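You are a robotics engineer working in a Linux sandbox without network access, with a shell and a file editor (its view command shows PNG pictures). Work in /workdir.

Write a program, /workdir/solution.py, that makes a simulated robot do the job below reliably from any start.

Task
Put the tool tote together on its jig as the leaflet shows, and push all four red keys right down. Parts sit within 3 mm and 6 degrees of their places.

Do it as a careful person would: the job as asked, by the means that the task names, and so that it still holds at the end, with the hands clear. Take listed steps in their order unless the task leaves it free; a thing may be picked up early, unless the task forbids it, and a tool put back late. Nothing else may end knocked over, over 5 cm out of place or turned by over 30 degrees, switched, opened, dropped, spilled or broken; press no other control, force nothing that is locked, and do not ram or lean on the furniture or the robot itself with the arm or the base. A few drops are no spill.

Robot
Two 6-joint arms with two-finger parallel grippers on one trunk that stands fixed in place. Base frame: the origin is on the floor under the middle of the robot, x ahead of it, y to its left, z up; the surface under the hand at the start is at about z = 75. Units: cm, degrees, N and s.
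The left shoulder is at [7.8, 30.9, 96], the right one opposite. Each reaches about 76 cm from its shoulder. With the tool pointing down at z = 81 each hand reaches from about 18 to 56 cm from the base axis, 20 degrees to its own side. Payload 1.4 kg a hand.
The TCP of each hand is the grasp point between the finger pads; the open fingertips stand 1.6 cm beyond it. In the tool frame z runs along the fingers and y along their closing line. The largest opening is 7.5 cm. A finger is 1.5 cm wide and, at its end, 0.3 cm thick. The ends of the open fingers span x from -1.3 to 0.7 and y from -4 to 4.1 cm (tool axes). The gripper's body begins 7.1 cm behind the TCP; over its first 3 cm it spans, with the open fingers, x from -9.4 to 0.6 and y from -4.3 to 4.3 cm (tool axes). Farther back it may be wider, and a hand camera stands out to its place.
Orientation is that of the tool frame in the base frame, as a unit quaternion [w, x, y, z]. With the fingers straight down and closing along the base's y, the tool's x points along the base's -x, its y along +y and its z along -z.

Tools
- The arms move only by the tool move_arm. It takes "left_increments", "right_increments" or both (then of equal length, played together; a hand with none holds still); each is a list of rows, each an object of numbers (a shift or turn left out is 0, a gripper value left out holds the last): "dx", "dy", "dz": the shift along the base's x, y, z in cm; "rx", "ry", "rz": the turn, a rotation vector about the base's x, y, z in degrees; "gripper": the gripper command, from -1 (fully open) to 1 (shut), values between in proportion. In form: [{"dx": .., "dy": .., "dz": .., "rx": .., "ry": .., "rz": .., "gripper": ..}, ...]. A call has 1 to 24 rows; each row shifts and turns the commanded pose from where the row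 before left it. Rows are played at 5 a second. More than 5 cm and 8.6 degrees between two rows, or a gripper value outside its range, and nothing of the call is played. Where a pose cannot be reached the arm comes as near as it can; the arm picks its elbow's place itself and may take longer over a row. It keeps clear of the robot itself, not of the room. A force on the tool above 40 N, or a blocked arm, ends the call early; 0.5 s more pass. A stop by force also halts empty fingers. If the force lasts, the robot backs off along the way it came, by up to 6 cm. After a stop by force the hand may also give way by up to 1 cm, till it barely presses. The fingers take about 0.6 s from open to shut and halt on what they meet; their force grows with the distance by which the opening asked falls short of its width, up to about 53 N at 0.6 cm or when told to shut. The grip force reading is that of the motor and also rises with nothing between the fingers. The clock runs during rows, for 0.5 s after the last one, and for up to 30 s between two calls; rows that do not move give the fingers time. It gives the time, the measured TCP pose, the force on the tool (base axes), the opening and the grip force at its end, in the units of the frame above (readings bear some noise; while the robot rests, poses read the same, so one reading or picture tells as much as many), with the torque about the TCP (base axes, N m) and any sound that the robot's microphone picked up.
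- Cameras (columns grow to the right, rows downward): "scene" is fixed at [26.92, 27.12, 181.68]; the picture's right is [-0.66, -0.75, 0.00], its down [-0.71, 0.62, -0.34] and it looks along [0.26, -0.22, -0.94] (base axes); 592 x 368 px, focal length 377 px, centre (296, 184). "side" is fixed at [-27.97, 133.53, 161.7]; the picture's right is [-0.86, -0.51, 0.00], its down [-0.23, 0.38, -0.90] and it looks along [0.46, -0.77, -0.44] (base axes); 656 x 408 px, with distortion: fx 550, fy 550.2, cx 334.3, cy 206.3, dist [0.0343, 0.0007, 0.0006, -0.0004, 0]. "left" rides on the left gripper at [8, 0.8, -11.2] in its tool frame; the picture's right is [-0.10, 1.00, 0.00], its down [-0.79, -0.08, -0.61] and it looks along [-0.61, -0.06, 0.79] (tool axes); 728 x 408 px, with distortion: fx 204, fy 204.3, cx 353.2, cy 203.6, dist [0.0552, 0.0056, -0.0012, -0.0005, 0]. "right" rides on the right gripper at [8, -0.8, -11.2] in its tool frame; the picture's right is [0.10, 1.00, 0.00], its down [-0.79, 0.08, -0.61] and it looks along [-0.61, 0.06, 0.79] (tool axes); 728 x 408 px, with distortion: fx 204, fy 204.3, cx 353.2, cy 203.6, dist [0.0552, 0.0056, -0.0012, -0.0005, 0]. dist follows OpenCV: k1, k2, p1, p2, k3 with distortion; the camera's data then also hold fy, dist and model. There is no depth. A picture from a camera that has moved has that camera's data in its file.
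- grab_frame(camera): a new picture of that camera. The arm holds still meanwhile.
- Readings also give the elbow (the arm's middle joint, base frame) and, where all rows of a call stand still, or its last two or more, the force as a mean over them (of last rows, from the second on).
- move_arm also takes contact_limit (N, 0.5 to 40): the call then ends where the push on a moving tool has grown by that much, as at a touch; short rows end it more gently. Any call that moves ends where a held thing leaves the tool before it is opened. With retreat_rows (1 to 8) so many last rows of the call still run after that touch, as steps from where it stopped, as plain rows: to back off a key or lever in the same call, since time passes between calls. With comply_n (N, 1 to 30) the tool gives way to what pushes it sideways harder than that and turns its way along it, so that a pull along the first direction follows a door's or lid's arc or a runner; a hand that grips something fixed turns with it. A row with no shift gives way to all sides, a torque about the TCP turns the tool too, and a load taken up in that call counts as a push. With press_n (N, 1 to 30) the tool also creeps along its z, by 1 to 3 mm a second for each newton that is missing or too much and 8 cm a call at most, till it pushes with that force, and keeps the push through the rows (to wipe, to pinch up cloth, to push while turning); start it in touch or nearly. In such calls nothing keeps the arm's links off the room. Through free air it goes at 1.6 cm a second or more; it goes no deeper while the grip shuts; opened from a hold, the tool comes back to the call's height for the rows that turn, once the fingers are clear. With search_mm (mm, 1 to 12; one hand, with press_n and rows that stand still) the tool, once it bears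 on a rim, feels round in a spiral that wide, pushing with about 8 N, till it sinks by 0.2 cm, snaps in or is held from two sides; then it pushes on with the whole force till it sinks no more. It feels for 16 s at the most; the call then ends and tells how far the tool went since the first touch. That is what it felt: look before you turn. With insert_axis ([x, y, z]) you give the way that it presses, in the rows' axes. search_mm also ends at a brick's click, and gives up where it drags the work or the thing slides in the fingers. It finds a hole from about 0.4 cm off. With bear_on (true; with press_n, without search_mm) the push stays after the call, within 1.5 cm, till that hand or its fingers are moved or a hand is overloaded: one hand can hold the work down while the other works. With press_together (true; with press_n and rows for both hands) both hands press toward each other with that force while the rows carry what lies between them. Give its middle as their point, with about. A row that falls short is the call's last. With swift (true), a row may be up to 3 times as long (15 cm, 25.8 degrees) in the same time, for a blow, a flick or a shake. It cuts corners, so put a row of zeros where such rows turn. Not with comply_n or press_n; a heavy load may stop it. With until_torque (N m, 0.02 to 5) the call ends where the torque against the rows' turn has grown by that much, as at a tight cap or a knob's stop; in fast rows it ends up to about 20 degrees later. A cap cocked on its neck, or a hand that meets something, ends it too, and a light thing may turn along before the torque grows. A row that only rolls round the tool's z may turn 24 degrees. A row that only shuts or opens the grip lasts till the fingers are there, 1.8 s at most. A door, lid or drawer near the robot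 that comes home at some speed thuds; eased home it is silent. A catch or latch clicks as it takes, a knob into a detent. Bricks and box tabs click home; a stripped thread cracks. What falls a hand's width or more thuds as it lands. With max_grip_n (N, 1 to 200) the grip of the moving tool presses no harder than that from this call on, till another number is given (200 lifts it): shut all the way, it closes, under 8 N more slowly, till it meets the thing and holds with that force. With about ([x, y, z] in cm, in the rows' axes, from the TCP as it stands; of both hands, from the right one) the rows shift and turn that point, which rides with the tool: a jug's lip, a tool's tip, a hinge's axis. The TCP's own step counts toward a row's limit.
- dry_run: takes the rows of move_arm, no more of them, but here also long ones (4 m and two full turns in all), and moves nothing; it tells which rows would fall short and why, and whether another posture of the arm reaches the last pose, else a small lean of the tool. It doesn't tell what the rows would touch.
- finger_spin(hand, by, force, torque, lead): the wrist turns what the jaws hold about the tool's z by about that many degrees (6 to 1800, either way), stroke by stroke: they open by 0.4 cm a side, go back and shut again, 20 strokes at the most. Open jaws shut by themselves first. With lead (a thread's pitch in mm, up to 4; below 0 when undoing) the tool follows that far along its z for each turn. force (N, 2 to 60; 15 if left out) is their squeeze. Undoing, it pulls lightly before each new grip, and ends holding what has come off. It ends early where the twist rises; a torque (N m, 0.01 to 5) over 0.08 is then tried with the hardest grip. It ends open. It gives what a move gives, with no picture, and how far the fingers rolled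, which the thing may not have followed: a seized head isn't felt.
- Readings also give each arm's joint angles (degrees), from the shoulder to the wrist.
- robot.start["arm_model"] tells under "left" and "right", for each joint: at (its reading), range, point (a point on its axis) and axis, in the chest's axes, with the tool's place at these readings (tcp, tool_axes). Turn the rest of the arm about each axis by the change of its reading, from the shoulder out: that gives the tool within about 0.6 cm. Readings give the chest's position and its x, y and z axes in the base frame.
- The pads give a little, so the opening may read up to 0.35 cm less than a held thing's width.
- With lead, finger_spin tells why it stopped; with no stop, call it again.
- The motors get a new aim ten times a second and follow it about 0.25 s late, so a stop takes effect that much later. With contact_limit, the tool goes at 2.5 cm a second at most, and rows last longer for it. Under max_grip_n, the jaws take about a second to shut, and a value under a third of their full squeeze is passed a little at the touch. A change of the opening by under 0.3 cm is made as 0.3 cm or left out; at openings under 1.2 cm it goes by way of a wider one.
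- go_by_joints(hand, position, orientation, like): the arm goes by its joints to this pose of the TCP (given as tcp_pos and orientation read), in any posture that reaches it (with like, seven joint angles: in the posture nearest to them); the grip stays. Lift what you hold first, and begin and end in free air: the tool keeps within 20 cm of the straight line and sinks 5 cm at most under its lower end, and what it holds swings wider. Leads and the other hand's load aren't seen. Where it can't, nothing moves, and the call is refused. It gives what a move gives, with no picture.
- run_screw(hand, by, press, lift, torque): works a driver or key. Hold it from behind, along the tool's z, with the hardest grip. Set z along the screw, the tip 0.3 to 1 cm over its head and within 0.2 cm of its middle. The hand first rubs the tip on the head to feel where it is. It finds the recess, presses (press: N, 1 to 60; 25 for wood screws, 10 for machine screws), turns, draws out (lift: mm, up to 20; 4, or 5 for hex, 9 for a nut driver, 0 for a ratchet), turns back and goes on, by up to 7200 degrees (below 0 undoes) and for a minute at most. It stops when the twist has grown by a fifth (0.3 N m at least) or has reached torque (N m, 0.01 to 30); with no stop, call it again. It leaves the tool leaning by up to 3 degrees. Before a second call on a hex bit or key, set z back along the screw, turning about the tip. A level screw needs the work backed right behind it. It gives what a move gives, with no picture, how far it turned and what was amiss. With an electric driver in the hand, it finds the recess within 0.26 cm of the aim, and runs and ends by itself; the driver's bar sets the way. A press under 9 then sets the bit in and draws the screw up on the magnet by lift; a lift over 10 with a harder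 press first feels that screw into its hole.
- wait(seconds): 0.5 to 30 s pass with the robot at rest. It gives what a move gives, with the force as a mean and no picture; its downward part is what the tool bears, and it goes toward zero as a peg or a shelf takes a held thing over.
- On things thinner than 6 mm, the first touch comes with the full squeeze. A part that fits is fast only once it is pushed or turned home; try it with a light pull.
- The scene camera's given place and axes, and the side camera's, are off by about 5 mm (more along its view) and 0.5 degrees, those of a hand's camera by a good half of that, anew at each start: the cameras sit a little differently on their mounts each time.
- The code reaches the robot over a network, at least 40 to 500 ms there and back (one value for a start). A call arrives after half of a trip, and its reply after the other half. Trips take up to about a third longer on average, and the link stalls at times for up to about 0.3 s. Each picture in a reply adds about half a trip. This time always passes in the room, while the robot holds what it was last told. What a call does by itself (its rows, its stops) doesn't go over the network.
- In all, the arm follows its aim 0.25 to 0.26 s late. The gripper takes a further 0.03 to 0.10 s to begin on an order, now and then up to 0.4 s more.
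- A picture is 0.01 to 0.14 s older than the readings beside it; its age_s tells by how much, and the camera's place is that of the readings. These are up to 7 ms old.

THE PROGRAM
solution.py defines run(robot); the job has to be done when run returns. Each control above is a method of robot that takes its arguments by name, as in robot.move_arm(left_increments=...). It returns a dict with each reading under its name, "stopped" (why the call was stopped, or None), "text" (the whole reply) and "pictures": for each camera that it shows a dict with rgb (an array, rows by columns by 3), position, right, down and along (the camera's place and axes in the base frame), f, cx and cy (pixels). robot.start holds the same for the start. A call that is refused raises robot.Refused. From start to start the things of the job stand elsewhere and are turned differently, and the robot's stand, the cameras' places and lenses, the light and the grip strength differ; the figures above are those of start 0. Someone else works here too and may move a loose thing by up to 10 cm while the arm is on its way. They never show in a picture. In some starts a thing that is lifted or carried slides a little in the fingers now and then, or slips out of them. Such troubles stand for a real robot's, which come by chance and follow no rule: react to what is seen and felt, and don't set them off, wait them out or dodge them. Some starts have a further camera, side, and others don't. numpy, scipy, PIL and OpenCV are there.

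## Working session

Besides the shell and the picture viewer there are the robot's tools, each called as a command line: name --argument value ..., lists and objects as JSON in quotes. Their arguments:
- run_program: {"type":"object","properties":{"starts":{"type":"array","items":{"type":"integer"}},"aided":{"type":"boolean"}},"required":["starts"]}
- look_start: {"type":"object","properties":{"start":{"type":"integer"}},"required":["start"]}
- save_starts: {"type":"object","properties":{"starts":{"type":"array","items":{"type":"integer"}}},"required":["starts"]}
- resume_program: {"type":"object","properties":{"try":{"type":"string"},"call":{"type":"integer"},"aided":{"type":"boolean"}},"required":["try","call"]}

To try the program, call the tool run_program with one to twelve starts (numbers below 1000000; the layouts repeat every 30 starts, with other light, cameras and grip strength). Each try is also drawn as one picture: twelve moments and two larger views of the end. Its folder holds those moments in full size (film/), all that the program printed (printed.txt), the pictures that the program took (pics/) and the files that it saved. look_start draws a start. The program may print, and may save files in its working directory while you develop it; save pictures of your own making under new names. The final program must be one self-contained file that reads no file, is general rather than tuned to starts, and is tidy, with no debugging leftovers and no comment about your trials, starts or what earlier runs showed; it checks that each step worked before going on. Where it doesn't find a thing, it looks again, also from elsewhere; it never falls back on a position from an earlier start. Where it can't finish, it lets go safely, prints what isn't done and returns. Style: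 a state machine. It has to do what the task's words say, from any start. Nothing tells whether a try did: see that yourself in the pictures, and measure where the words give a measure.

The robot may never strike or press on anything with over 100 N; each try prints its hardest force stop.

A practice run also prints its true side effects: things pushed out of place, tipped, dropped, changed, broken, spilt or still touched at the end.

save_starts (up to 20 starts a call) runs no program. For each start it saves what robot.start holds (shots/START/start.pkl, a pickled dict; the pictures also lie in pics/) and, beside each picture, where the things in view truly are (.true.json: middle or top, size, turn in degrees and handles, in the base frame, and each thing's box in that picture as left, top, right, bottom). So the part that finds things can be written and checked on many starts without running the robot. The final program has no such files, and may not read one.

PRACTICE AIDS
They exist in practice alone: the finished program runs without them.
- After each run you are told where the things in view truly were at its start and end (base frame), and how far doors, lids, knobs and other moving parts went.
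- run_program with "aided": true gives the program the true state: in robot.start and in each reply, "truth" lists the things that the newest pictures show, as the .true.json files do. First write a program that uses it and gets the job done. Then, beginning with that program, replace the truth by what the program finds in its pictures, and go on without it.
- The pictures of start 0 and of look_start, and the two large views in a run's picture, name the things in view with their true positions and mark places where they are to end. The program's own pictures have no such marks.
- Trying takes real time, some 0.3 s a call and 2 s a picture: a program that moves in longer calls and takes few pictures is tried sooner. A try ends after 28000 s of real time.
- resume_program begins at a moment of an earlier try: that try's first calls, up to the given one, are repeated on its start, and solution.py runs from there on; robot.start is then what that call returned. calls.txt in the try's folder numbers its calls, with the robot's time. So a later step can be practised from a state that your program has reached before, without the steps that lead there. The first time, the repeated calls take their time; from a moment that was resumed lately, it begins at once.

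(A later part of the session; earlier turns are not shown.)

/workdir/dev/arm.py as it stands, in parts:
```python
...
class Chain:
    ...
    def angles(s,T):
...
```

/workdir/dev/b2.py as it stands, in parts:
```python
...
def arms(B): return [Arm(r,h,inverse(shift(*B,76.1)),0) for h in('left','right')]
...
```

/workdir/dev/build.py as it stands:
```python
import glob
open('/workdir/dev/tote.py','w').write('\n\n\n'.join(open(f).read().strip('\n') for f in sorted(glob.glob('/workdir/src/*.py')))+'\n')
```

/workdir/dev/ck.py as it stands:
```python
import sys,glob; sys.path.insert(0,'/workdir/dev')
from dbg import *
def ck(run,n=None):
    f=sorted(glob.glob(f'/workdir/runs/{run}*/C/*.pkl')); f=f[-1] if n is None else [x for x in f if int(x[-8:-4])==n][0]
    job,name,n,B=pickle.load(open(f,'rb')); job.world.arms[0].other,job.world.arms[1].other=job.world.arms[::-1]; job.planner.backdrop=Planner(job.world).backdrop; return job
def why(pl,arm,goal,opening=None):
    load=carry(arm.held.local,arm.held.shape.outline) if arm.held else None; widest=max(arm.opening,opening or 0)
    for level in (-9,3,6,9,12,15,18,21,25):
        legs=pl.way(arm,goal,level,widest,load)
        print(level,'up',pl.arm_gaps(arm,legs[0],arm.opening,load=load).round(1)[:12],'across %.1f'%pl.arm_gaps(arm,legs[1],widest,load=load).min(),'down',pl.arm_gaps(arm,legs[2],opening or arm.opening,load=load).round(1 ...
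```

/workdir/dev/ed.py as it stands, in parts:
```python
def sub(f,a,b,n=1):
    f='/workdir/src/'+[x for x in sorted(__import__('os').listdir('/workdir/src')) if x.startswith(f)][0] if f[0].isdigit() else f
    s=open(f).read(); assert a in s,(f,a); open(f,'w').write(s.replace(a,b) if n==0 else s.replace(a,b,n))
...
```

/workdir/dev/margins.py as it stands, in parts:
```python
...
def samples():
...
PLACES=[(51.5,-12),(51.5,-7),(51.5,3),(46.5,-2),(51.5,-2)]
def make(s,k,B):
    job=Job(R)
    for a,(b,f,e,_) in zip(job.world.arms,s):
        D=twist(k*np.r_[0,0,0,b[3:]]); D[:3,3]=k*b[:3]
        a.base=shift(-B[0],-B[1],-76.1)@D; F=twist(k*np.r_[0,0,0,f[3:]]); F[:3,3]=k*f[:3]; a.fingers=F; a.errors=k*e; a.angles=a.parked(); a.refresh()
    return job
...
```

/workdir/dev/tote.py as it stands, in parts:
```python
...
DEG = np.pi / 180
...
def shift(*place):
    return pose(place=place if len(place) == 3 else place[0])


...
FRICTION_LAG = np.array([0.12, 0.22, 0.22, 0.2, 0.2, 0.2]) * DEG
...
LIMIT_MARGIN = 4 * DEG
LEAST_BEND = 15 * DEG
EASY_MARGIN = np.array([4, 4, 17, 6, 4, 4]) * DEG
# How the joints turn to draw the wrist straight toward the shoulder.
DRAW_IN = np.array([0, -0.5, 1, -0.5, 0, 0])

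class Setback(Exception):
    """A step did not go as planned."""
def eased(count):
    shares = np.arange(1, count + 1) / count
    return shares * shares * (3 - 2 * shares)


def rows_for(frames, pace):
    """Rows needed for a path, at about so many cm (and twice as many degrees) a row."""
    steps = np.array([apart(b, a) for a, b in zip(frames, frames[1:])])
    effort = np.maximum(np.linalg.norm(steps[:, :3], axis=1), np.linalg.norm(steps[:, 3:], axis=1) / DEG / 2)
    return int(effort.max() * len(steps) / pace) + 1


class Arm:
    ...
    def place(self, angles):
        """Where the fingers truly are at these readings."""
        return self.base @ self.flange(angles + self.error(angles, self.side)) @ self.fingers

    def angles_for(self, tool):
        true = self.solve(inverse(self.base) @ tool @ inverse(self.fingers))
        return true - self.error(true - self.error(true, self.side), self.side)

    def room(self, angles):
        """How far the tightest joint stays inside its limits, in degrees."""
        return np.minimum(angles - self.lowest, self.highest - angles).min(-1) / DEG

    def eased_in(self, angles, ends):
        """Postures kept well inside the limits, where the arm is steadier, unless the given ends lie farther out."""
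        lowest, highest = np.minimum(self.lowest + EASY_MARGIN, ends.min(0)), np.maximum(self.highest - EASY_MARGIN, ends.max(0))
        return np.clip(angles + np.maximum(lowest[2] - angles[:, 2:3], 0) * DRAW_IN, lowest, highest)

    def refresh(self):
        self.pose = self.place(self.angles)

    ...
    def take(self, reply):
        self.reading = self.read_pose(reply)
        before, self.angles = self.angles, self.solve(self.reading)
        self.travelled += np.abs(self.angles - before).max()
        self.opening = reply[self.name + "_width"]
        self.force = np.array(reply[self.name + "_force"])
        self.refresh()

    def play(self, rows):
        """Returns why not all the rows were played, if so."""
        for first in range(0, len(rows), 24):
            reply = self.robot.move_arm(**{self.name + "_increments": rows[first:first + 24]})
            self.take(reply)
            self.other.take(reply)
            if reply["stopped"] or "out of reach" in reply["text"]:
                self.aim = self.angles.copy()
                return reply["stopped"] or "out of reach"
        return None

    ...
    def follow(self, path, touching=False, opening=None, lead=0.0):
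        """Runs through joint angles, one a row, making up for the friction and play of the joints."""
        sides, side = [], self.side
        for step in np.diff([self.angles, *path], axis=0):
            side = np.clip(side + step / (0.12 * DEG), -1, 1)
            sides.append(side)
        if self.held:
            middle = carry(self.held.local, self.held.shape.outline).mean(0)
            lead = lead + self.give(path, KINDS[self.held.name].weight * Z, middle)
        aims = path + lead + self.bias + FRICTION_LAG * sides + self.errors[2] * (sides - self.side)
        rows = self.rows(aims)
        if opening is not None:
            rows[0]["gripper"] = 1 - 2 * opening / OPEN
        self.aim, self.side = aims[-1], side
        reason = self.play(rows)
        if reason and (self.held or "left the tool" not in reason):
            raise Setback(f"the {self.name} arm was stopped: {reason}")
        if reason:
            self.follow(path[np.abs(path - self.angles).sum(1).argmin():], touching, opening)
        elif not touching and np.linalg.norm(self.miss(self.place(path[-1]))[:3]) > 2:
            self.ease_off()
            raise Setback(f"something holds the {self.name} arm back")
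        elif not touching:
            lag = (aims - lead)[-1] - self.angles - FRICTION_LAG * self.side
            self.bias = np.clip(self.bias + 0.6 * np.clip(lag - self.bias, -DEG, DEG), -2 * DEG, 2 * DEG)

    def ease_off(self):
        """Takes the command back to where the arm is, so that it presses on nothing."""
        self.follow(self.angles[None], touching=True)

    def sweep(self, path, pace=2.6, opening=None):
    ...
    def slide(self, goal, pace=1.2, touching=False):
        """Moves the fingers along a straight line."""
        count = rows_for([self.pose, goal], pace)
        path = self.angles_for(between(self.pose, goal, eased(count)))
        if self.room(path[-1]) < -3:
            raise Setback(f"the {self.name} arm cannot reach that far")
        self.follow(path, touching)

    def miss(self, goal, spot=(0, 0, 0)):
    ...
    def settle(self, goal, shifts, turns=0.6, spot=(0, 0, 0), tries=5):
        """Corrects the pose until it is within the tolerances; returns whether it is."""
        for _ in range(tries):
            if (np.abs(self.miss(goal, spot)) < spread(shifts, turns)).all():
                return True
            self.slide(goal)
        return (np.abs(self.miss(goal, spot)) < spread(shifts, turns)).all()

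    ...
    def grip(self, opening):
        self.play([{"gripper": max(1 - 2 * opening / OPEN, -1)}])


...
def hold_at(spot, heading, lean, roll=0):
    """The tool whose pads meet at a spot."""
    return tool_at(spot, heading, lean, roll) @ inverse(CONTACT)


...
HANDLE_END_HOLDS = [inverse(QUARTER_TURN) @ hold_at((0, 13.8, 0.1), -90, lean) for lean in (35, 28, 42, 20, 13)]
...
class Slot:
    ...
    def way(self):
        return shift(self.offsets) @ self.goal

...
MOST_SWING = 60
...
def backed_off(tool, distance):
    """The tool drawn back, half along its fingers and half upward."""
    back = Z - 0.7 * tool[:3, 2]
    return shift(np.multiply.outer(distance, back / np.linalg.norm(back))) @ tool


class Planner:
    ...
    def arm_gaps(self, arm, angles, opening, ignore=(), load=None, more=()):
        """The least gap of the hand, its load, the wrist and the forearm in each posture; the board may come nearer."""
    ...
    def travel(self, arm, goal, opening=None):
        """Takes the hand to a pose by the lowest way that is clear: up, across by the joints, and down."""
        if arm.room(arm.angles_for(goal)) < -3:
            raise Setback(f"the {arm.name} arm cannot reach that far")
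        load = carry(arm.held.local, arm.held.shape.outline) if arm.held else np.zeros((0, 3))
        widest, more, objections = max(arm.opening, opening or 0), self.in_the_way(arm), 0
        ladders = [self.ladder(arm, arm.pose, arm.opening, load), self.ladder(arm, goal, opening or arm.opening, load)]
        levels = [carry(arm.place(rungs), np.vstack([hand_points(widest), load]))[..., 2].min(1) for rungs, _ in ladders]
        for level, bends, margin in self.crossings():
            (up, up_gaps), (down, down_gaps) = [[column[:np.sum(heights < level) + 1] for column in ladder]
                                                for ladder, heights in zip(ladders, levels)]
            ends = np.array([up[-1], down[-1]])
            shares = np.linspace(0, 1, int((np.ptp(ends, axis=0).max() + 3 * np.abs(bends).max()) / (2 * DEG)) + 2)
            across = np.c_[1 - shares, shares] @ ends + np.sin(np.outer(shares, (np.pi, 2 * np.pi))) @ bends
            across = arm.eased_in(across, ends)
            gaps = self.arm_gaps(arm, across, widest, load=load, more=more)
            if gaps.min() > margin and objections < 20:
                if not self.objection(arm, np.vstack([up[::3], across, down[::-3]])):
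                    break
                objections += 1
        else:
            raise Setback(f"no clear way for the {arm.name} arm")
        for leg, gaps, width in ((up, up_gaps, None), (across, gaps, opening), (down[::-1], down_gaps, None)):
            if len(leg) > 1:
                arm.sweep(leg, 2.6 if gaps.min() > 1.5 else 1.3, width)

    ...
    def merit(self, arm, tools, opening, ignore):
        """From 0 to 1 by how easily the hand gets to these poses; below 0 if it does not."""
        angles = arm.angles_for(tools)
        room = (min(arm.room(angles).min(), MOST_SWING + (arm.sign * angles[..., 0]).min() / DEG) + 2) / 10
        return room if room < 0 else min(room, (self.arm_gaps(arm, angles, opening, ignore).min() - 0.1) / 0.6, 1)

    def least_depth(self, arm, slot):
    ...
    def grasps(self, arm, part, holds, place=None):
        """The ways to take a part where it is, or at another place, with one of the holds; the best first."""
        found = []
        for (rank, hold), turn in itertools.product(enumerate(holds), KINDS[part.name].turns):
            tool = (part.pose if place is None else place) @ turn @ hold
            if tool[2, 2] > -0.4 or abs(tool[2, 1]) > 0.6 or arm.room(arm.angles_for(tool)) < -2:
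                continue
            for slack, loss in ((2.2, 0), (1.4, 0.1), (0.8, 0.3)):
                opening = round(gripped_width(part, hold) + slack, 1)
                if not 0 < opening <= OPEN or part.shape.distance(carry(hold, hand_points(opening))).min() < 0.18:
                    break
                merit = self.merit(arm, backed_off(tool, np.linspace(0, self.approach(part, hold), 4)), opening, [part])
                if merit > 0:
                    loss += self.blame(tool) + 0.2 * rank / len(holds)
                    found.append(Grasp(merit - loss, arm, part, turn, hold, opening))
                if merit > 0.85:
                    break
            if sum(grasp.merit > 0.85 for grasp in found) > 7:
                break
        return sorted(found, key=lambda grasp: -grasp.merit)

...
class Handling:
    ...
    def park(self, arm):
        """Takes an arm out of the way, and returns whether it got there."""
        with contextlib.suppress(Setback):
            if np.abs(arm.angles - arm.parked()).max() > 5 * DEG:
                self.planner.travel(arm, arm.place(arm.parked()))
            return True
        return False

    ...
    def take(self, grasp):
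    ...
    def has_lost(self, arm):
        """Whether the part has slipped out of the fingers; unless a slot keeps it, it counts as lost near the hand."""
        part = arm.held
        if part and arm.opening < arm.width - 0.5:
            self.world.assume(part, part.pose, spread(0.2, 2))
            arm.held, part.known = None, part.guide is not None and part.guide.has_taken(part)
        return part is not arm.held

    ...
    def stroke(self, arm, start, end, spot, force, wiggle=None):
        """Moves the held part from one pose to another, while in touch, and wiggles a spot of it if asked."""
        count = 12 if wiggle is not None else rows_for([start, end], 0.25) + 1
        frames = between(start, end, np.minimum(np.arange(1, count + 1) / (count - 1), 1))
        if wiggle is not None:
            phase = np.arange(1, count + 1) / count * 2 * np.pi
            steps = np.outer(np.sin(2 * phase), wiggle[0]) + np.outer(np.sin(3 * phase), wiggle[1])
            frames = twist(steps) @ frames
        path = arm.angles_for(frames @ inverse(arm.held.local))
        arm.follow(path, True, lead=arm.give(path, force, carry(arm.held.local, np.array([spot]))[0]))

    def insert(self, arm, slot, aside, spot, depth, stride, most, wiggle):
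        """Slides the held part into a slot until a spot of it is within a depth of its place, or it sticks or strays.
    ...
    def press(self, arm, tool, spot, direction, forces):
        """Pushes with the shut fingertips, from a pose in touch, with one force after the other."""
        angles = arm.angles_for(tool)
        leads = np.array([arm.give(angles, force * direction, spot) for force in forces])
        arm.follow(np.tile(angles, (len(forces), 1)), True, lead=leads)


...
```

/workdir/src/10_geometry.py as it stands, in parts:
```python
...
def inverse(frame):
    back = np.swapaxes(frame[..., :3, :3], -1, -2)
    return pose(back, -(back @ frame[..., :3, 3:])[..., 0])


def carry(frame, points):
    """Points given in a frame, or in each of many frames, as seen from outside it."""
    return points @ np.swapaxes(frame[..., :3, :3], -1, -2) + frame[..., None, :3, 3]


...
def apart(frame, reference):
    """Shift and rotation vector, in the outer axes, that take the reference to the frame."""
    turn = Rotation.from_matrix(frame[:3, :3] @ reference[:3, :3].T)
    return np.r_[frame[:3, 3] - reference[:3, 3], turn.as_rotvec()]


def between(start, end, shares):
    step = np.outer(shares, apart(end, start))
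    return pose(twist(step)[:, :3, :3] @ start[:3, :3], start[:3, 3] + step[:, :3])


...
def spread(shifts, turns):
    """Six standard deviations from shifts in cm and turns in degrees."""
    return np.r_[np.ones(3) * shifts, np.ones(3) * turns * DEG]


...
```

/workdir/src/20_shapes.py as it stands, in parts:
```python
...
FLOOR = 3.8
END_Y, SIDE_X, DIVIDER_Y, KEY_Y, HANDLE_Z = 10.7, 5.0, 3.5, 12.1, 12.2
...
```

```bash
cd /workdir && cp -r src src_bak13 && cat dev/ed.py && cat dev/dbg.py && head -30 src/10_geometry.py && grep -n "def tool_at" -A8 src/10_geometry.py src/20_shapes.py
```

```text
def sub(f,a,b,n=1):
    f='/workdir/src/'+[x for x in sorted(__import__('os').listdir('/workdir/src')) if x.startswith(f)][0] if f[0].isdigit() else f
    s=open(f).read(); assert a in s,(f,a); open(f,'w').write(s.replace(a,b) if n==0 else s.replace(a,b,n))
def cut(f,start,end,new):
    f='/workdir/src/'+[x for x in sorted(__import__('os').listdir('/workdir/src')) if x.startswith(f)][0] if f[0].isdigit() else f
    s=open(f).read(); i=s.index(start); e=s.index(end,i+1) if end else len(s); open(f,'w').write(s[:i]+new+s[e:])
"""dev harness: logging, overlays, checkpoints"""
import sys,os,pickle,time,copy
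sys.path.insert(0,'/workdir/dev')
import tote
from tote import *
np.set_printoptions(precision=2,suppress=True,linewidth=220)
class Proxy:
    def __init__(s,robot): s.r=robot; s.start=robot.start; s.Refused=robot.Refused; s.n=0; s.truth=robot.start.get('truth'); s.pic=None; s.B=s.hold=s.job=None; s.t=0; s.last=None
    def __getattr__(s,k):
        if k.startswith('__'): raise AttributeError(k)
        def f(**kw):
            s.n+=1; r=getattr(s.r,k)(**kw)
            if r.get('truth'): s.truth=r['truth']
            if k=='grab_frame': s.pic=r['pictures'][kw['camera']]
            elif k!='dry_run': s.t=r.get('t',s.t); s.last=r
            if k=='dry_run' and 'would meet' in r['text']: log(' dry',r['text'][:120])
            if k not in ('grab_frame','dry_run') and (r['stopped'] or 'out of reach' in r['text'] or 'ound' in r['text'] or 'heard' in r['text']): log('!!',r['stopped'],[l for l in r['text'].split('\n') if not l.startswith(('left_','right_','chest','t:','truth'))][:4])
            return r
        return f
    def __reduce__(s): return (Dummy,())
class Dummy: pass
P=None
def log(*a):
    with open('log.txt','a') as f: print(f'[{P.n if P else 0}]',*a,file=f)
def overlay(world,arm,v,sc=1,rgb=None):
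    rgb=np.clip(v.smooth-12,0,255) if rgb is None else rgb
    im=cv2.resize((255*(rgb[:,:,::-1]/255.)**.7).astype(np.uint8),None,fx=sc,fy=sc,interpolation=cv2.INTER_CUBIC)
    so=world.solids(arm); wh,k,X_,u,n=v.edges(so,range(len(so)-1))
    for x,i in zip(((u+.5)*sc-.5).round().astype(int),wh):
        c=(0,255,0) if i>=len(world.fixed) else (255,255,0)
        im[x[1]:x[1]+1+(sc>1),x[0]:x[0]+1+(sc>1)]=c
    return np.ascontiguousarray(im[::-1,::-1])
_look=World.look; NL=[0]
def look(s,arm,*a,**k):
    os.makedirs('L',exist_ok=True); t=time.process_time(); pre=s.save(); pre=(pre[0].astype(np.float64),[{k_:(v_ if not isinstance(v_,(Body,Arm,Shape,Proxy)) else ('ref',(s.parts+s.arms).index(v_)) if v_ in s.parts+s.arms else 'keep') for k_,v_ in d.items()} for d in pre[1]])
    v=_look(s,arm,*a,**k); dt=time.process_time()-t
    post=s.save(); post=(post[0],[{k_:(v_ if not isinstance(v_,(Body,Arm,Shape,Proxy)) else ('ref',(s.parts+s.arms).index(v_)) if v_ in s.parts+s.arms else 'keep') for k_,v_ in d.items()} for d in post[1]])
    pic=dict(P.pic); rgb=pic.pop('rgb'); pic['png']=cv2.imencode('.png',rgb,[cv2.IMWRITE_PNG_COMPRESSION,1])[1]
    pickle.dump(dict(pre=pre,post=post,pic=pic,arm=arm.name,args=(a,k),truth=P.truth,cam=v.pose),open(f'L/{P.n:04d}.pkl','wb'))
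    if not os.path.exists('L/world.pkl'): pickle.dump(s,open('L/world.pkl','wb'))
    log('look',arm.name,'fit %.2f'%v.fit,'%.1fs'%dt,' '.join('%s:%.2f'%(b.name,q) for b,q in v.shares.items() if q is not None and b.block is not None))
    return v
def install(robot):
    global P
    P=Proxy(robot); World.look=look; return P
def load(run,n,which='post',w=None):
    w=w or pickle.load(open(f'{run}/L/world.pkl','rb')); d=pickle.load(open(f'{run}/L/{int(n):04d}.pkl','rb')); th=w.parts+w.arms
    w.arms[0].other,w.arms[1].other=w.arms[::-1]; w.cov=d[which][0]; w.carriage,w.palm=carriage_shape(),palm_shape()
    for t,st in zip(th,d[which][1]):
        for k,v in st.items():
            if isinstance(v,str) and v=='keep': continue
            setattr(t,k,th[v[1]] if isinstance(v,tuple) and len(v)==2 and isinstance(v[0],str) and v[0]=='ref' else v)
    pic=d['pic']; pic['rgb']=cv2.imdecode(pic['png'],1); v=View(pic); v.rgb=pic['rgb']; arm=[a for a in w.arms if a.name==d['arm']][0]; v.pose=arm.camera
    class Rb:
        def grab_frame(s,camera): return dict(pictures={camera:pic})
    arm.robot=Rb()
    return w,arm,v,d

# ---- job harness
def fmt(T):
    r=Rotation.from_matrix(T[:3,:3]).as_rotvec()/DEG
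    return '(%.2f %.2f %.2f)'%tuple(T[:3,3])
def d6(d): return '(%.2f %.2f %.2f | %.1f %.1f %.1f)'%tuple(d/spread(1,1))
NAMES={'tote end':'end','tote side':'side','tote divider':'divider','tote handle':'handle','tenon key':'key','tote bottom':'bottom'}
def versus(part):
    if not P.truth or P.B is None: return ''
    c=centre_of(part)[:3,3]; ts=[t for t in P.truth if NAMES.get(t['name'])==part.name]
    if not ts: return ''
    t=min(ts,key=lambda t:np.linalg.norm(np.array(t['centre'])-P.B-c)); p=np.array(t['centre'])-P.B
    return 'true(%.1f %.1f %.1f y%.0f t%.0f) est-true(%.2f %.2f %.2f)'%(*p,t['yaw'],t['tilt'],*(c-p))
def trace(cls,name,after):
    f=getattr(cls,name)
    def g(s,*a,**k):
        r=f(s,*a,**k); after(s,r,*a,**k); return r
    setattr(cls,name,g)
def traces():
    def slide(s,r,goal,pace=0,touching=False): log(' slide',s.name[0],'T' if touching else '','to',fmt(goal),'miss',d6(s.miss(goal)),'F',s.force.round(0))
    trace(Arm,'slide',slide)
    trace(Arm,'grip',lambda s,r,o:log(' grip',s.name[0],o,'->',s.opening))
    trace(Planner,'travel',lambda s,r,arm,goal,o=None:log(' travel',arm.name[0],fmt(goal),'miss',d6(arm.miss(goal)),'room %.0f'%arm.room(arm.angles)))
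    def watch(s,r,arm,o=None):
        p=arm.held; J=P.job
        log(' watch',p.name,'at',d6(apart(p.pose,J.slot.goal)),'inhand',d6(apart(inverse(CONTACT)@p.local@(inverse(p.local) if P.hold is None else P.hold)@CONTACT,SAME)),versus(p))
    trace(Handling,'watch',watch)
    def take(s,r,g): P.hold=squared(g.hold); log(' took',g.arm.name,g.part.name,'merit %.2f'%g.merit,'open',g.opening,[i for i,h in enumerate(KINDS[g.part.name].lifts) if h is g.hold])
    trace(Handling,'take',take)
    def pr(*a):
        import traceback
        e=sys.exc_info()[1]; log('##',*a); print(*[str(x)[:130] for x in a])
        if e is not None and not isinstance(e,Setback): log('##!',traceback.format_exc()); print('CRASH')
    tote.print=pr
    trace(Handling,'stroke',lambda s,r,arm,a,b,spot,force=0,wiggle=None:log(' stroke f',np.round(force,1),'W' if wiggle is not None else '','to',d6(apart(b@shift(spot),P.job.slot.goal@shift(spot)))[:18],'at',d6(-s.offset(arm,P.job.slot.goal,spot)),'F',arm.force.round(0)))
    trace(Handling,'press',lambda s,r,arm,tool,spot,d,f:log(' press',f,'miss',d6(arm.miss(tool,spot)),'F',arm.force.round(0),P.job.slot.part and versus(P.job.slot.part)))
    trace(Handling,'post_observer',lambda s,r,*a:log(' observer',s.observer and fmt(s.observer.camera)))
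    def follow(s,r,*a,**k):
        with open('K.pkl','ab') as f: pickle.dump((s.name,s.angles,s.aim,s.force,P.last[s.name+'_ft_torque'],s.side,s.bias,s.held and s.held.name,a[1:],a[0]),f)
    trace(Arm,'follow',follow)
    trace(World,'recapture',lambda s,r,arm,v,p,*a:log(' recapture',arm.name,p.name,r,'%.2f'%v.shares.get(p,-1),len(a[2])))
    trace(Handling,'confirm',lambda s,r,arm,p:log(' confirm',p.name,fmt(p.pose),versus(p)))
    trace(Handling,'find',lambda s,r,arm,v,p,near=None:r and log(' find',p.name,fmt(p.pose),p.pose[2,:3],'yaw %.0f'%np.degrees(np.arctan2(*(-p.pose[1::-1,2] if p.name=='key' else p.pose[1::-1,0]))),versus(p)))
def drive(robot,resume=None,stop=None):
    import traceback
    rb=install(robot); traces(); os.makedirs('C',exist_ok=True)
    if resume:
        import glob
        job,name,rb.n,B=pickle.load(open(glob.glob(f'/workdir/runs/{resume[0]}*/C/{resume[1]:04d}*.pkl')[0],'rb')); job.robot=rb
        if B is not None: rb.B=B
        for a in job.world.arms:
            a.robot=rb
            if not hasattr(a,'lens'): a.lens=Lens(pickle.load(open('/workdir/shots/0/start.pkl','rb'))['pictures'][a.name])
        job.world.arms[0].other,job.world.arms[1].other=job.world.arms[::-1]
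        fresh=leaflet()
        for a,b in zip(job.slots,fresh): a.offsets,a.holds,a.nominal,a.relays=b.offsets,b.holds,b.nominal,0
        state=getattr(job,name)
        rb.start=dict(pickle.load(open('/workdir/shots/0/start.pkl','rb')),truth=rb.truth); rb.start['pictures'].pop('side',0); f2=Job(rb)
        for a,b in ((job,f2),(job.planner,f2.planner),(job.hands,f2.hands),(job.world,f2.world),*zip(job.slots,f2.slots),*zip(job.world.arms,f2.world.arms),*zip(job.world.parts,f2.world.parts)):
            for k,v in vars(b).items():
                if not hasattr(a,k) or k in ('shape','backdrop'): setattr(a,k,v)
    else:
        job=Job(rb); state=job.find_jig
        e=[t for t in rb.truth or [] if t['name']=='tote end']
        if len({tuple(t['centre']) for t in e})==2: rb.B=np.array([e[0]['centre'][0]-5,np.mean(list({t['centre'][1] for t in e})),76.1])
    rb.job=job
    try:
        while state:
            log('==',state.__name__,job.slot and job.slot.label,'t=%.0f'%rb.t,*([d6(apart(job.slot.part.pose,job.slot.nominal)),versus(job.slot.part)] if job.slot and job.slot.part else []))
            pickle.dump((job,state.__name__,rb.n,getattr(rb,'B',None)),open(f'C/{rb.n:04d}.pkl','wb'))
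            if stop and stop(job,state.__name__): break
            state=job.step(state) if hasattr(job,'step') else state()
    except Exception: log(traceback.format_exc()); print(traceback.format_exc()[-600:])
    return job
"""Puts the tool tote together on its jig, in the order of the leaflet.

The parts and the jig are modelled as solids. Every picture of a hand camera is matched against
these solids, which tells where the parts are and how far each arm is from its readings.
Lengths are in cm. Poses are 4 x 4 matrices in the jig's frame: the origin lies on the board under
the middle of the tote, x points away from the robot, y to its left and z up.
"""
import contextlib
import functools
import itertools
from typing import NamedTuple

import cv2
import numpy as np
from scipy.optimize import least_squares
from scipy.spatial import cKDTree
from scipy.spatial.transform import Rotation

DEG = np.pi / 180
X, Y, Z = np.eye(3)


# ---------------------------------------------------------------- rigid motions

def pose(turn=np.eye(3), place=(0, 0, 0)):
    place = np.asarray(place, float)
    out = np.zeros(np.broadcast_shapes(turn.shape[:-2], place.shape[:-1]) + (4, 4))
    out[..., :3, :3], out[..., :3, 3], out[..., 3, 3] = turn, place, 1
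    return out

src/10_geometry.py:83:def tool_at(place, heading, lean, roll=0):
src/10_geometry.py-84-    """A tool that points down and leans its tips toward the heading; the camera trails."""
src/10_geometry.py-85-    return (shift(place) @ spin("z", heading * DEG) @ spin("y", (180 - lean) * DEG)
src/10_geometry.py-86-            @ spin("z", roll * DEG))
src/10_geometry.py-87-
src/10_geometry.py-88-
src/10_geometry.py-89-# ---------------------------------------------------------------- solids
src/10_geometry.py-90-
src/10_geometry.py-91-MIRROR_ONE = ((1, 1), (-1, 1))
```

```bash
cd /workdir; grep -n "" runs/070_start98/calls.txt | sed -n 455,470p | cut -c1-260; cat runs/070_start98/printed.txt | head; cat runs/070_start93/printed.txt | head -5
```

```text
455:455 758.1 s move_arm
456:456 759.7 s move_arm
457:457 761.4 s move_arm
458:458 764.5 s move_arm
459:459 767.8 s move_arm
460:460 771.0 s move_arm
461:461 771.3 s grab_frame
462:462 772.1 s grab_frame
463:463 774.5 s move_arm
464:464 776.6 s move_arm
465:465 777.6 s move_arm
466:466 777.9 s grab_frame
467:467 778.9 s grab_frame
468:468 781.4 s dry_run
469:469 785.1 s move_arm
470:470 785.5 s dry_run
left divider, fetch: something holds the left arm back
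left divider, fetch: something holds the left arm back
left divider, fetch: something holds the left arm back
left divider, fetch: something holds the left arm back
left divider, fetch: something holds the left arm back
left divider, fetch: something holds the left arm back
left divider, fetch: something holds the left arm back
left divider, fetch: something holds the left arm back
left divider, fetch: something holds the left arm back
left divider, fetch: something holds the left arm back
handle, regrip: no way to take the handle again
handle, regrip: no way to take the handle again
handle, regrip: no way to take the handle again
handle, regrip: no way to take the handle again
handle, regrip: no way to take the handle again
```

```bash
cd /workdir && cat > /tmp/e1.py <<'E'
import sys; sys.path.insert(0,'dev')
from ed import *
sub('40','''        self.force = np.array(reply[self.name + "_force"])
        self.refresh()
''','''        self.force = np.array(reply[self.name + "_force"])
        self.posture = dict(position=reply[self.name + "_tcp_pos"], orientation=reply[self.name + "_orientation"],
                            like=reply[self.name + "_joint angles"])
        self.refresh()

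    def rest(self):
        """Sets the robot's command to the present readings, so that the two agree on it again."""
        self.aim = self.angles.copy()
        with contextlib.suppress(self.robot.Refused):
            self.take(self.robot.go_by_joints(hand=self.name, **self.posture))
''')
sub('40','''            if reply["stopped"] or "out of reach" in reply["text"]:
                self.aim = self.angles.copy()
                return reply["stopped"] or "out of reach"
''','''            if reply["stopped"]:
                self.aim = self.angles.copy()
                return reply["stopped"]
            if "out of reach" in reply["text"]:
                self.rest()
                return "out of reach"
''')
sub('40','''            self.ease_off()
            raise Setback(f"something holds''','''            self.rest()
            self.bias = np.zeros(6)
            raise Setback(f"something holds''')
sub('40','''        self.follow(self.angles[None], touching=True)
''','''        with contextlib.suppress(Setback):
            self.follow(self.angles[None], touching=True)
''')
sub('70','''        part = arm.held
        arm.grip(arm.width + slack)''','''        part = arm.held
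        arm.ease_off()
        arm.grip(arm.width + slack)''')
E
python /tmp/e1.py; grep -n "\.force" src/*; grep -ho "out of reach[^']*" runs/07*/log.txt runs/06*/log.txt 2>/dev/null| cut -c1-220 | sort | uniq -c | sort -rn | head; grep -h '!!' runs/0[4-7]*/log.txt | sed 's/^\[[0-9]*\] //' | cut -c1-200 | sed 's/[0-9.]\+/N/g' | sort | uniq -c | sort -rn | head -20
```

```text
src/40_arm.py:162:        self.force = np.array(reply[self.name + "_force"])
      6 !! None ['left hand out of reach, approached as far as the arm can: row N (row N: the arm would meet the other arm; short by N cm and N degrees)', "left joints allow a turn about the tool's z of: 
      3 !! stopped in row N (right hand): the held thing left the tool; the commanded pose is now the measured one ["right joints allow a turn about the tool's z of: [N, -N]", 'stopped in row N (right
      3 !! None ['right hand out of reach, approached as far as the arm can: row N (row N: the arm would meet the other arm; short by N cm and N degrees)', "right joints allow a turn about the tool's z of
      1 !! stopped in row N (left hand): the held thing left the tool; the commanded pose is now the measured one ["left joints allow a turn about the tool's z of: [N, -N]", 'stopped in row N (left h
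      1 !! stopped in row N (left hand): the held thing left the tool; the commanded pose is now the measured one ["left joints allow a turn about the tool's z of: [N, -N]", 'heard: thud', 'stopped i
      1 !! None ["left joints allow a turn about the tool's z of: [N, -N]", 'heard: thud']
      1 !! None ["left hand out of reach, approached as far as the arm can: row N (row N: the arm can't take that pose from this posture; short by N cm and N degrees)", "left joints allow a turn about the
```

```bash
cd /workdir && python dev/build.py && cat > dev/m3.py <<'E'
import sys; sys.path.insert(0,'dev')
from margins import *
S=samples()
def jm(arm,tools):
    a=arm.angles_for(tools).reshape(-1,6)
    lo=((a-arm.lowest)/DEG).min(0); hi=((arm.highest-a)/DEG).min(0); sw=MOST_SWING+(arm.sign*a[:,0]).min()/DEG
    m=np.r_[lo,hi,sw]; k=m.argmin(); return m[k],(['lo%d'%i for i in range(6)]+['hi%d'%i for i in range(6)]+['swing'])[k]
if __name__=='__main__':
  from collections import Counter
  for B in PLACES:
    rows={}
    for n in S:
      for k in (1,-1):
        job=make(S[n],k,B)
        for slot in job.slots[1:]:
            arm=job.world.arms[slot.sign<0]; way=shift(slot.offsets)@slot.nominal
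            rows.setdefault(slot.label,[]).append(max(jm(arm,way@h) for h in slot.holds))
            if slot.kind=='handle':
                rows.setdefault('handle end 10.9',[]).append(max(jm(arm,backed_off(shift(0,10.9,0)@slot.nominal@h,np.array([0,2.5]))) for h in HANDLE_END_HOLDS))
                rows.setdefault('handle end 0',[]).append(max(jm(arm,backed_off(slot.nominal@h,np.array([0,2.5]))) for h in HANDLE_END_HOLDS))
    print(B)
    for l,v in rows.items():
        m=np.array([x[0] for x in v])
        if m.min()<3: print('   %-26s min %.1f  p10 %.1f med %.1f'%(l,m.min(),np.percentile(m,10),np.median(m)),dict(Counter(x[1] for x in v if x[0]<3)))
E
python dev/m3.py
```

```text
(51.5, -12)
   left key of the bottom     min -4.3  p10 -1.8 med 1.0 {'lo5': 55}
   right key of the bottom    min 1.6  p10 10.7 med 15.6 {'hi3': 1}
   far side                   min -14.6  p10 1.4 med 13.6 {'lo2': 8}
   left key of the handle     min -4.3  p10 -1.9 med 1.0 {'lo5': 54}
   right key of the handle    min -20.7  p10 -7.3 med -1.9 {'hi3': 63}
(51.5, -7)
   far side                   min -13.8  p10 12.4 med 19.6 {'lo2': 1}
   handle                     min 1.5  p10 6.5 med 12.2 {'hi3': 1}
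   handle end 10.9            min 2.8  p10 7.8 med 13.6 {'hi3': 1}
   right key of the handle    min -8.0  p10 1.6 med 6.5 {'hi3': 12}
(51.5, 3)
   far side                   min -13.8  p10 9.4 med 18.7 {'lo2': 3}
   handle                     min -3.7  p10 1.6 med 7.6 {'hi3': 12}
   handle end 10.9            min -6.8  p10 -0.9 med 5.1 {'hi3': 27}
(46.5, -2)
(51.5, -2)
   far side                   min -9.9  p10 14.4 med 21.2 {'lo2': 1}
   handle                     min -1.8  p10 3.4 med 9.2 {'hi3': 6}
   handle end 10.9            min -3.7  p10 1.7 med 7.6 {'hi3': 12}
   right key of the handle    min 2.7  p10 11.4 med 16.2 {'hi3': 1}
```

```bash
cd /workdir && grep -n "END_HEIGHT\|HANDLE_Z\|KEY_NECK\|FLOOR" src/20_shapes.py | head -8; cat > dev/m4.py <<'E'
import sys; sys.path.insert(0,'dev')
from m3 import *
from collections import Counter
def table(label,B,cands,offs=None):
    print(label,B)
    for k in (1,-1):
      jobs=[make(S[n],k,B) for n in S] if (k,B) not in C else C[k,B]; C[k,B]=jobs
      best=None
      for name,tool in cands.items():
        v=[]
        for job in jobs:
            slot=next(s for s in job.slots if s.label==label); arm=job.world.arms[slot.sign<0]
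            v.append(jm(arm,shift(slot.offsets if offs is None else np.array(offs,float))@tool))
        m=np.array([x[0] for x in v]); best=m if best is None else np.maximum(best,m)
        print('  k%2d %-14s min %5.1f p10 %5.1f med %5.1f'%(k,name,m.min(),np.percentile(m,10),np.median(m)),dict(Counter(x[1] for x in v if x[0]<3)))
      print('  best',np.sort(best)[:6].round(1))
C={}
if __name__=='__main__':
    lv=HANDLE_Z+0.8
    table('right key of the handle',(51.5,-12),{l:hold_at((0,-(KEY_Y+.3),lv+1.3),90,l,180) for l in (15,25,35,45,55,62)})
    table('right key of the handle',(51.5,-12),{l:hold_at((0,-(KEY_Y+.3),lv+1.3),-90,l,0) for l in (25,35,45,55)})
    table('left key of the handle',(51.5,-12),{l:hold_at((0,(KEY_Y+.3),lv+1.3),-90,l,180) for l in (25,35,45,55,62)})
    table('left key of the bottom',(51.5,-12),{l:hold_at((0,(KEY_Y+.3),FLOOR+1.3),-90,l,180) for l in (25,35,45,55)})
E
python dev/m4.py
```

```text
6:FLOOR = 3.8
7:END_Y, SIDE_X, DIVIDER_Y, KEY_Y, HANDLE_Z = 10.7, 5.0, 3.5, 12.1, 12.2
8:END_HEIGHT = 14.6
9:KEY_NECK = 0.2
15:    tenons = bevel(box(-2, 2, -15, 15, 2.4, FLOOR), "xy", (1.78, 15), (2, 14.7), MIRROR_BOTH)
16:    tenons = bevel(tenons, "yz", (15, 3.6), (14.7, FLOOR), MIRROR_ONE)
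21:                 + [box(-5.5, 5.5, -10, 10, 2.4, FLOOR)] + cleats, "pine")
26:    panel = bevel(box(-6.6, 6.6, -0.7, 0.7, 0, END_HEIGHT), "xz", (2.6, END_HEIGHT), (6.6, 9), MIRROR_ONE)
right key of the handle (51.5, -12)
  k 1 15             min -10.8 p10  -5.1 med   0.6 {'hi3': 28}
  k 1 25             min  -9.8 p10  -4.4 med   1.1 {'hi3': 26}
  k 1 35             min -10.1 p10  -4.8 med   0.4 {'hi3': 27}
  k 1 45             min -12.2 p10  -6.7 med  -1.7 {'hi3': 32}
  k 1 55             min -17.0 p10 -11.1 med  -6.0 {'hi3': 34}
  k 1 62             min -23.2 p10 -16.4 med -11.1 {'hi3': 35}
  best [-9.8 -4.8 -4.6 -4.4 -4.3 -3.9]
  k-1 15             min -21.0 p10  -8.4 med  -3.1 {'hi3': 34}
  k-1 25             min -18.9 p10  -7.5 med  -2.4 {'hi3': 32}
  k-1 35             min -19.5 p10  -8.0 med  -2.8 {'hi3': 34}
  k-1 45             min -22.9 p10 -10.2 med  -4.8 {'hi3': 34}
  k-1 55             min -30.8 p10 -15.0 med  -9.1 {'hi3': 35}
  k-1 62             min -34.4 p10 -20.9 med -14.3 {'hi3': 35}
  best [-18.9  -9.8  -7.8  -7.5  -7.5  -7.4]
right key of the handle (51.5, -12)
  k 1 25             min -27.8 p10 -23.0 med -12.5 {'hi3': 35}
  k 1 35             min -31.0 p10 -29.8 med -20.8 {'hi3': 35}
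  k 1 45             min -35.6 p10 -34.4 med -32.5 {'hi3': 35}
  k 1 55             min -42.0 p10 -41.0 med -39.1 {'hi3': 35}
  best [-27.8 -26.6 -26.5 -23.4 -22.3 -20.7]
  k-1 25             min -29.1 p10 -27.2 med -18.7 {'hi3': 35}
  k-1 35             min -32.1 p10 -30.5 med -29.0 {'hi3': 35}
  k-1 45             min -36.5 p10 -35.1 med -33.7 {'hi3': 35}
  k-1 55             min -42.8 p10 -41.8 med -40.4 {'hi3': 35}
  best [-29.1 -28.  -27.5 -27.2 -27.2 -27. ]
left key of the handle (51.5, -12)
  k 1 25             min  -4.9 p10  -2.1 med   0.6 {'lo5': 26, 'hi3': 4}
  k 1 35             min  -4.2 p10  -1.4 med   1.5 {'lo5': 24}
  k 1 45             min  -4.7 p10  -1.9 med   0.8 {'lo5': 28}
  k 1 55             min  -6.9 p10  -4.2 med  -1.9 {'lo5': 35}
  k 1 62             min -10.3 p10  -7.7 med  -5.5 {'lo5': 35}
  best [-4.2 -2.2 -1.8 -1.6 -1.2 -1. ]
  k-1 25             min -14.4 p10  -3.1 med  -0.7 {'lo5': 30, 'lo2': 1, 'hi3': 1}
  k-1 35             min  -3.6 p10  -2.0 med   0.5 {'lo5': 29}
  k-1 45             min  -4.0 p10  -2.3 med   0.3 {'lo5': 31}
  k-1 55             min  -6.1 p10  -4.4 med  -1.7 {'lo5': 34}
  k-1 62             min  -9.3 p10  -7.7 med  -4.8 {'lo5': 35}
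  best [-3.6 -3.6 -2.6 -2.  -1.9 -1.9]
left key of the bottom (51.5, -12)
  k 1 25             min  -5.0 p10  -2.2 med   0.9 {'lo5': 28}
  k 1 35             min  -4.3 p10  -1.5 med   1.4 {'lo5': 24}
  k 1 45             min  -4.7 p10  -2.0 med   0.6 {'lo5': 29}
  k 1 55             min  -7.0 p10  -4.3 med  -2.0 {'lo5': 35}
  best [-4.3 -2.3 -1.9 -1.7 -1.2 -1.1]
  k-1 25             min  -4.4 p10  -2.7 med  -0.2 {'lo5': 31}
  k-1 35             min  -3.5 p10  -1.9 med   0.6 {'lo5': 29}
  k-1 45             min  -3.8 p10  -2.3 med   0.4 {'lo5': 31}
  k-1 55             min  -5.9 p10  -4.3 med  -1.5 {'lo5': 34}
  best [-3.5 -3.5 -2.5 -2.  -1.8 -1.8]
```

```bash
cd /workdir && sed -n 30,82p src/10_geometry.py && cat > /tmp/e2.py <<'E'
import sys; sys.path.insert(0,'dev')
from ed import *
sub('40','''LEAST_BEND = 15 * DEG
''','''LEAST_BEND = 15 * DEG
# Degrees by which the hand may stay turned off a pose that lies beyond the limit of a joint.
MOST_GIVE = 12
''')
sub('40','''    def eased_in(self, angles, ends):''','''    def bounds(self, share):
        """The limits of the joints when a share of their margin is used up."""
        return self.lowest - share * LIMIT_MARGIN, self.highest + share * LIMIT_MARGIN

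    def attainable(self, tool, spot=(0, 0, 0)):
        """The pose, or the nearest that the joints allow: a spot in the tool's frame keeps its place, and the turn gives."""
        angles, bounds = self.angles_for(tool), self.bounds(0.5)
        if np.array_equal(angles, np.clip(angles, *bounds)):
            return tool
        fit = least_squares(lambda angles: apart(tool @ shift(spot), self.place(angles) @ shift(spot)) / spread(0.03, 1),
                            np.clip(angles, *bounds), bounds=bounds, ftol=1e-4)
        if np.linalg.norm(fit.fun) > MOST_GIVE:
            raise Setback(f"the {self.name} arm cannot reach that far")
        return self.place(fit.x)

    def eased_in(self, angles, ends):''')
sub('40','''        aims = path + lead + self.bias + FRICTION_LAG * sides + self.errors[2] * (sides - self.side)
''','''        aims = path + lead + self.bias + FRICTION_LAG * sides + self.errors[2] * (sides - self.side)
        aims = np.clip(aims, *self.bounds(0.9))
''')
sub('40','''        count = rows_for([self.pose, goal], pace)
        path = self.angles_for(between(self.pose, goal, eased(count)))
        if self.room(path[-1]) < -3:
            raise Setback(f"the {self.name} arm cannot reach that far")
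        self.follow(path, touching)
''','''        goal = self.attainable(goal)
        self.follow(self.angles_for(between(self.pose, goal, eased(rows_for([self.pose, goal], pace)))), touching)
''')
sub('40','''        for _ in range(tries):
            if (np.abs(self.miss''','''        goal = self.attainable(goal, spot)
        for _ in range(tries):
            if (np.abs(self.miss''')
sub('60','''        if arm.room(arm.angles_for(goal)) < -3:
            raise Setback(f"the {arm.name} arm cannot reach that far")
''','''        goal = arm.attainable(goal)
''')
sub('60','''        room = (min(arm.room(angles).min(), MOST_SWING + (arm.sign * angles[..., 0]).min() / DEG) + 2) / 10
        return room if room < 0 else min(room, (self.arm_gaps(arm, angles, opening, ignore).min() - 0.1) / 0.6, 1)
''','''        room, swing = arm.room(angles).min(), MOST_SWING + (arm.sign * angles[..., 0]).min() / DEG
        ease = min(max((room + 2) / 10, (room + MOST_GIVE) / 100), (swing + 2) / 10)
        return ease if ease < 0 else min(ease, (self.arm_gaps(arm, angles, opening, ignore).min() - 0.1) / 0.6, 1)
''')
sub('60','arm.room(arm.angles_for(tool)) < -2:','arm.room(arm.angles_for(tool)) < -MOST_GIVE / 2:')
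sub('70','''        path = arm.angles_for(frames @ inverse(arm.held.local))
        arm.follow(path, True, lead=arm.give(path, force, carry(arm.held.local, np.array([spot]))[0]))
''','''        spot = carry(arm.held.local, np.array([spot]))[0]
        path = arm.angles_for(np.array([arm.attainable(tool, spot) for tool in frames @ inverse(arm.held.local)]))
        arm.follow(path, True, lead=arm.give(path, force, spot))
''')
sub('70','''        angles = arm.angles_for(tool)
        leads''','''        angles = arm.angles_for(arm.attainable(tool, spot))
        leads''')
E
python /tmp/e2.py && python dev/build.py && cat > dev/m5.py <<'E'
import sys,time; sys.path.insert(0,'dev')
from m3 import *
def give(arm,tool,spot):
    t=time.time()
    try: g=arm.attainable(tool,spot)
    except Setback: return 99,0,time.time()-t
    d=apart(tool@shift(spot),g@shift(spot)); return np.linalg.norm(d[3:])/DEG,np.linalg.norm(d[:3]),time.time()-t
SP=dict(key=(0,0,-2.6),side=(0,0,0),handle=(-15,0,0),divider=(0,0,0),end=(0,0,3.1))
for B in PLACES:
  for k in (1,-1):
    rows={}
    for n in S:
        job=make(S[n],k,B)
        for slot in job.slots[1:]:
            arm=job.world.arms[slot.sign<0]; way=shift(slot.offsets)@slot.nominal
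            h=max(slot.holds,key=lambda h:jm(arm,way@h)[0]); sp=carry(inverse(h),np.array([SP[slot.kind]]))[0]
            for i,w in enumerate(way): rows.setdefault(slot.label+' %d'%i,[]).append(give(arm,w@h,sp))
    print(B,k)
    for l,v in rows.items():
        v=np.array(v)
        if v[:,0].max()>0.5: print('   %-28s'%l,np.sort(v[:,0])[::-1][:6].round(1),'pos %.3f t %.2f'%(v[:,1].max(),v[:,2].max()))
E
python dev/m5.py
```

```text
def shift(*place):
    return pose(place=place if len(place) == 3 else place[0])


def spin(axis, angle):
    """Turn about the x, y or z axis by an angle, or by each of many angles."""
    i, j = {"x": (1, 2), "y": (2, 0), "z": (0, 1)}[axis]
    out = np.tile(np.eye(4), np.shape(angle) + (1, 1))
    out[..., i, i] = out[..., j, j] = np.cos(angle)
    out[..., j, i], out[..., i, j] = np.sin(angle), -np.sin(angle)
    return out


def inverse(frame):
    back = np.swapaxes(frame[..., :3, :3], -1, -2)
    return pose(back, -(back @ frame[..., :3, 3:])[..., 0])


def carry(frame, points):
    """Points given in a frame, or in each of many frames, as seen from outside it."""
    return points @ np.swapaxes(frame[..., :3, :3], -1, -2) + frame[..., None, :3, 3]


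def twist(step):
    """The motion that shifts by step[:3] and turns by the rotation vector step[3:]."""
    step = np.asarray(step, float)
    return pose(Rotation.from_rotvec(step[..., 3:]).as_matrix(), step[..., :3])


def apart(frame, reference):
    """Shift and rotation vector, in the outer axes, that take the reference to the frame."""
    turn = Rotation.from_matrix(frame[:3, :3] @ reference[:3, :3].T)
    return np.r_[frame[:3, 3] - reference[:3, 3], turn.as_rotvec()]


def between(start, end, shares):
    step = np.outer(shares, apart(end, start))
    return pose(twist(step)[:, :3, :3] @ start[:3, :3], start[:3, 3] + step[:, :3])


def adjoint(frame):
    """Turns a small motion in the frame's own axes into one about the outer origin."""
    turn = frame[:3, :3]
    return np.block([[turn, np.cross(frame[:3, 3], turn.T).T], [np.zeros((3, 3)), turn]])


def spread(shifts, turns):
    """Six standard deviations from shifts in cm and turns in degrees."""
    return np.r_[np.ones(3) * shifts, np.ones(3) * turns * DEG]


(51.5, -12) 1
   left key of the bottom 0     [1.3 0.  0.  0.  0.  0. ] pos 0.001 t 0.02
   left key of the bottom 1     [1.7 0.3 0.  0.  0.  0. ] pos 0.002 t 0.02
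   left key of the handle 0     [1.2 0.  0.  0.  0.  0. ] pos 0.001 t 0.02
   left key of the handle 1     [1.7 0.2 0.  0.  0.  0. ] pos 0.002 t 0.02
   right key of the handle 0    [3.  1.5 1.4 1.3 1.3 1.2] pos 0.004 t 0.04
(51.5, -12) -1
   left key of the bottom 0     [0.7 0.7 0.  0.  0.  0. ] pos 0.001 t 0.02
   left key of the bottom 1     [1.1 1.1 0.4 0.  0.  0. ] pos 0.001 t 0.02
   far side 0                   [2.3 0.6 0.2 0.2 0.1 0. ] pos 0.003 t 0.04
   far side 1                   [0.6 0.  0.  0.  0.  0. ] pos 0.001 t 0.04
   left key of the handle 0     [0.8 0.8 0.1 0.  0.  0. ] pos 0.001 t 0.02
   left key of the handle 1     [1.2 1.2 0.4 0.  0.  0. ] pos 0.001 t 0.02
   right key of the handle 0    [5.2 3.1 2.6 2.4 2.4 2.3] pos 0.007 t 0.03
   right key of the handle 1    [1.7 0.  0.  0.  0.  0. ] pos 0.002 t 0.02
(51.5, -7) 1
(51.5, -7) -1
   far side 0                   [0.8 0.  0.  0.  0.  0. ] pos 0.001 t 0.04
   right key of the handle 0    [1.9 0.  0.  0.  0.  0. ] pos 0.002 t 0.02
(51.5, 3) 1
(51.5, 3) -1
   far side 0                   [1.1 0.  0.  0.  0.  0. ] pos 0.002 t 0.08
   handle 0                     [0.6 0.  0.  0.  0.  0. ] pos 0.001 t 0.04
(46.5, -2) 1
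(46.5, -2) -1
(51.5, -2) 1
(51.5, -2) -1
```

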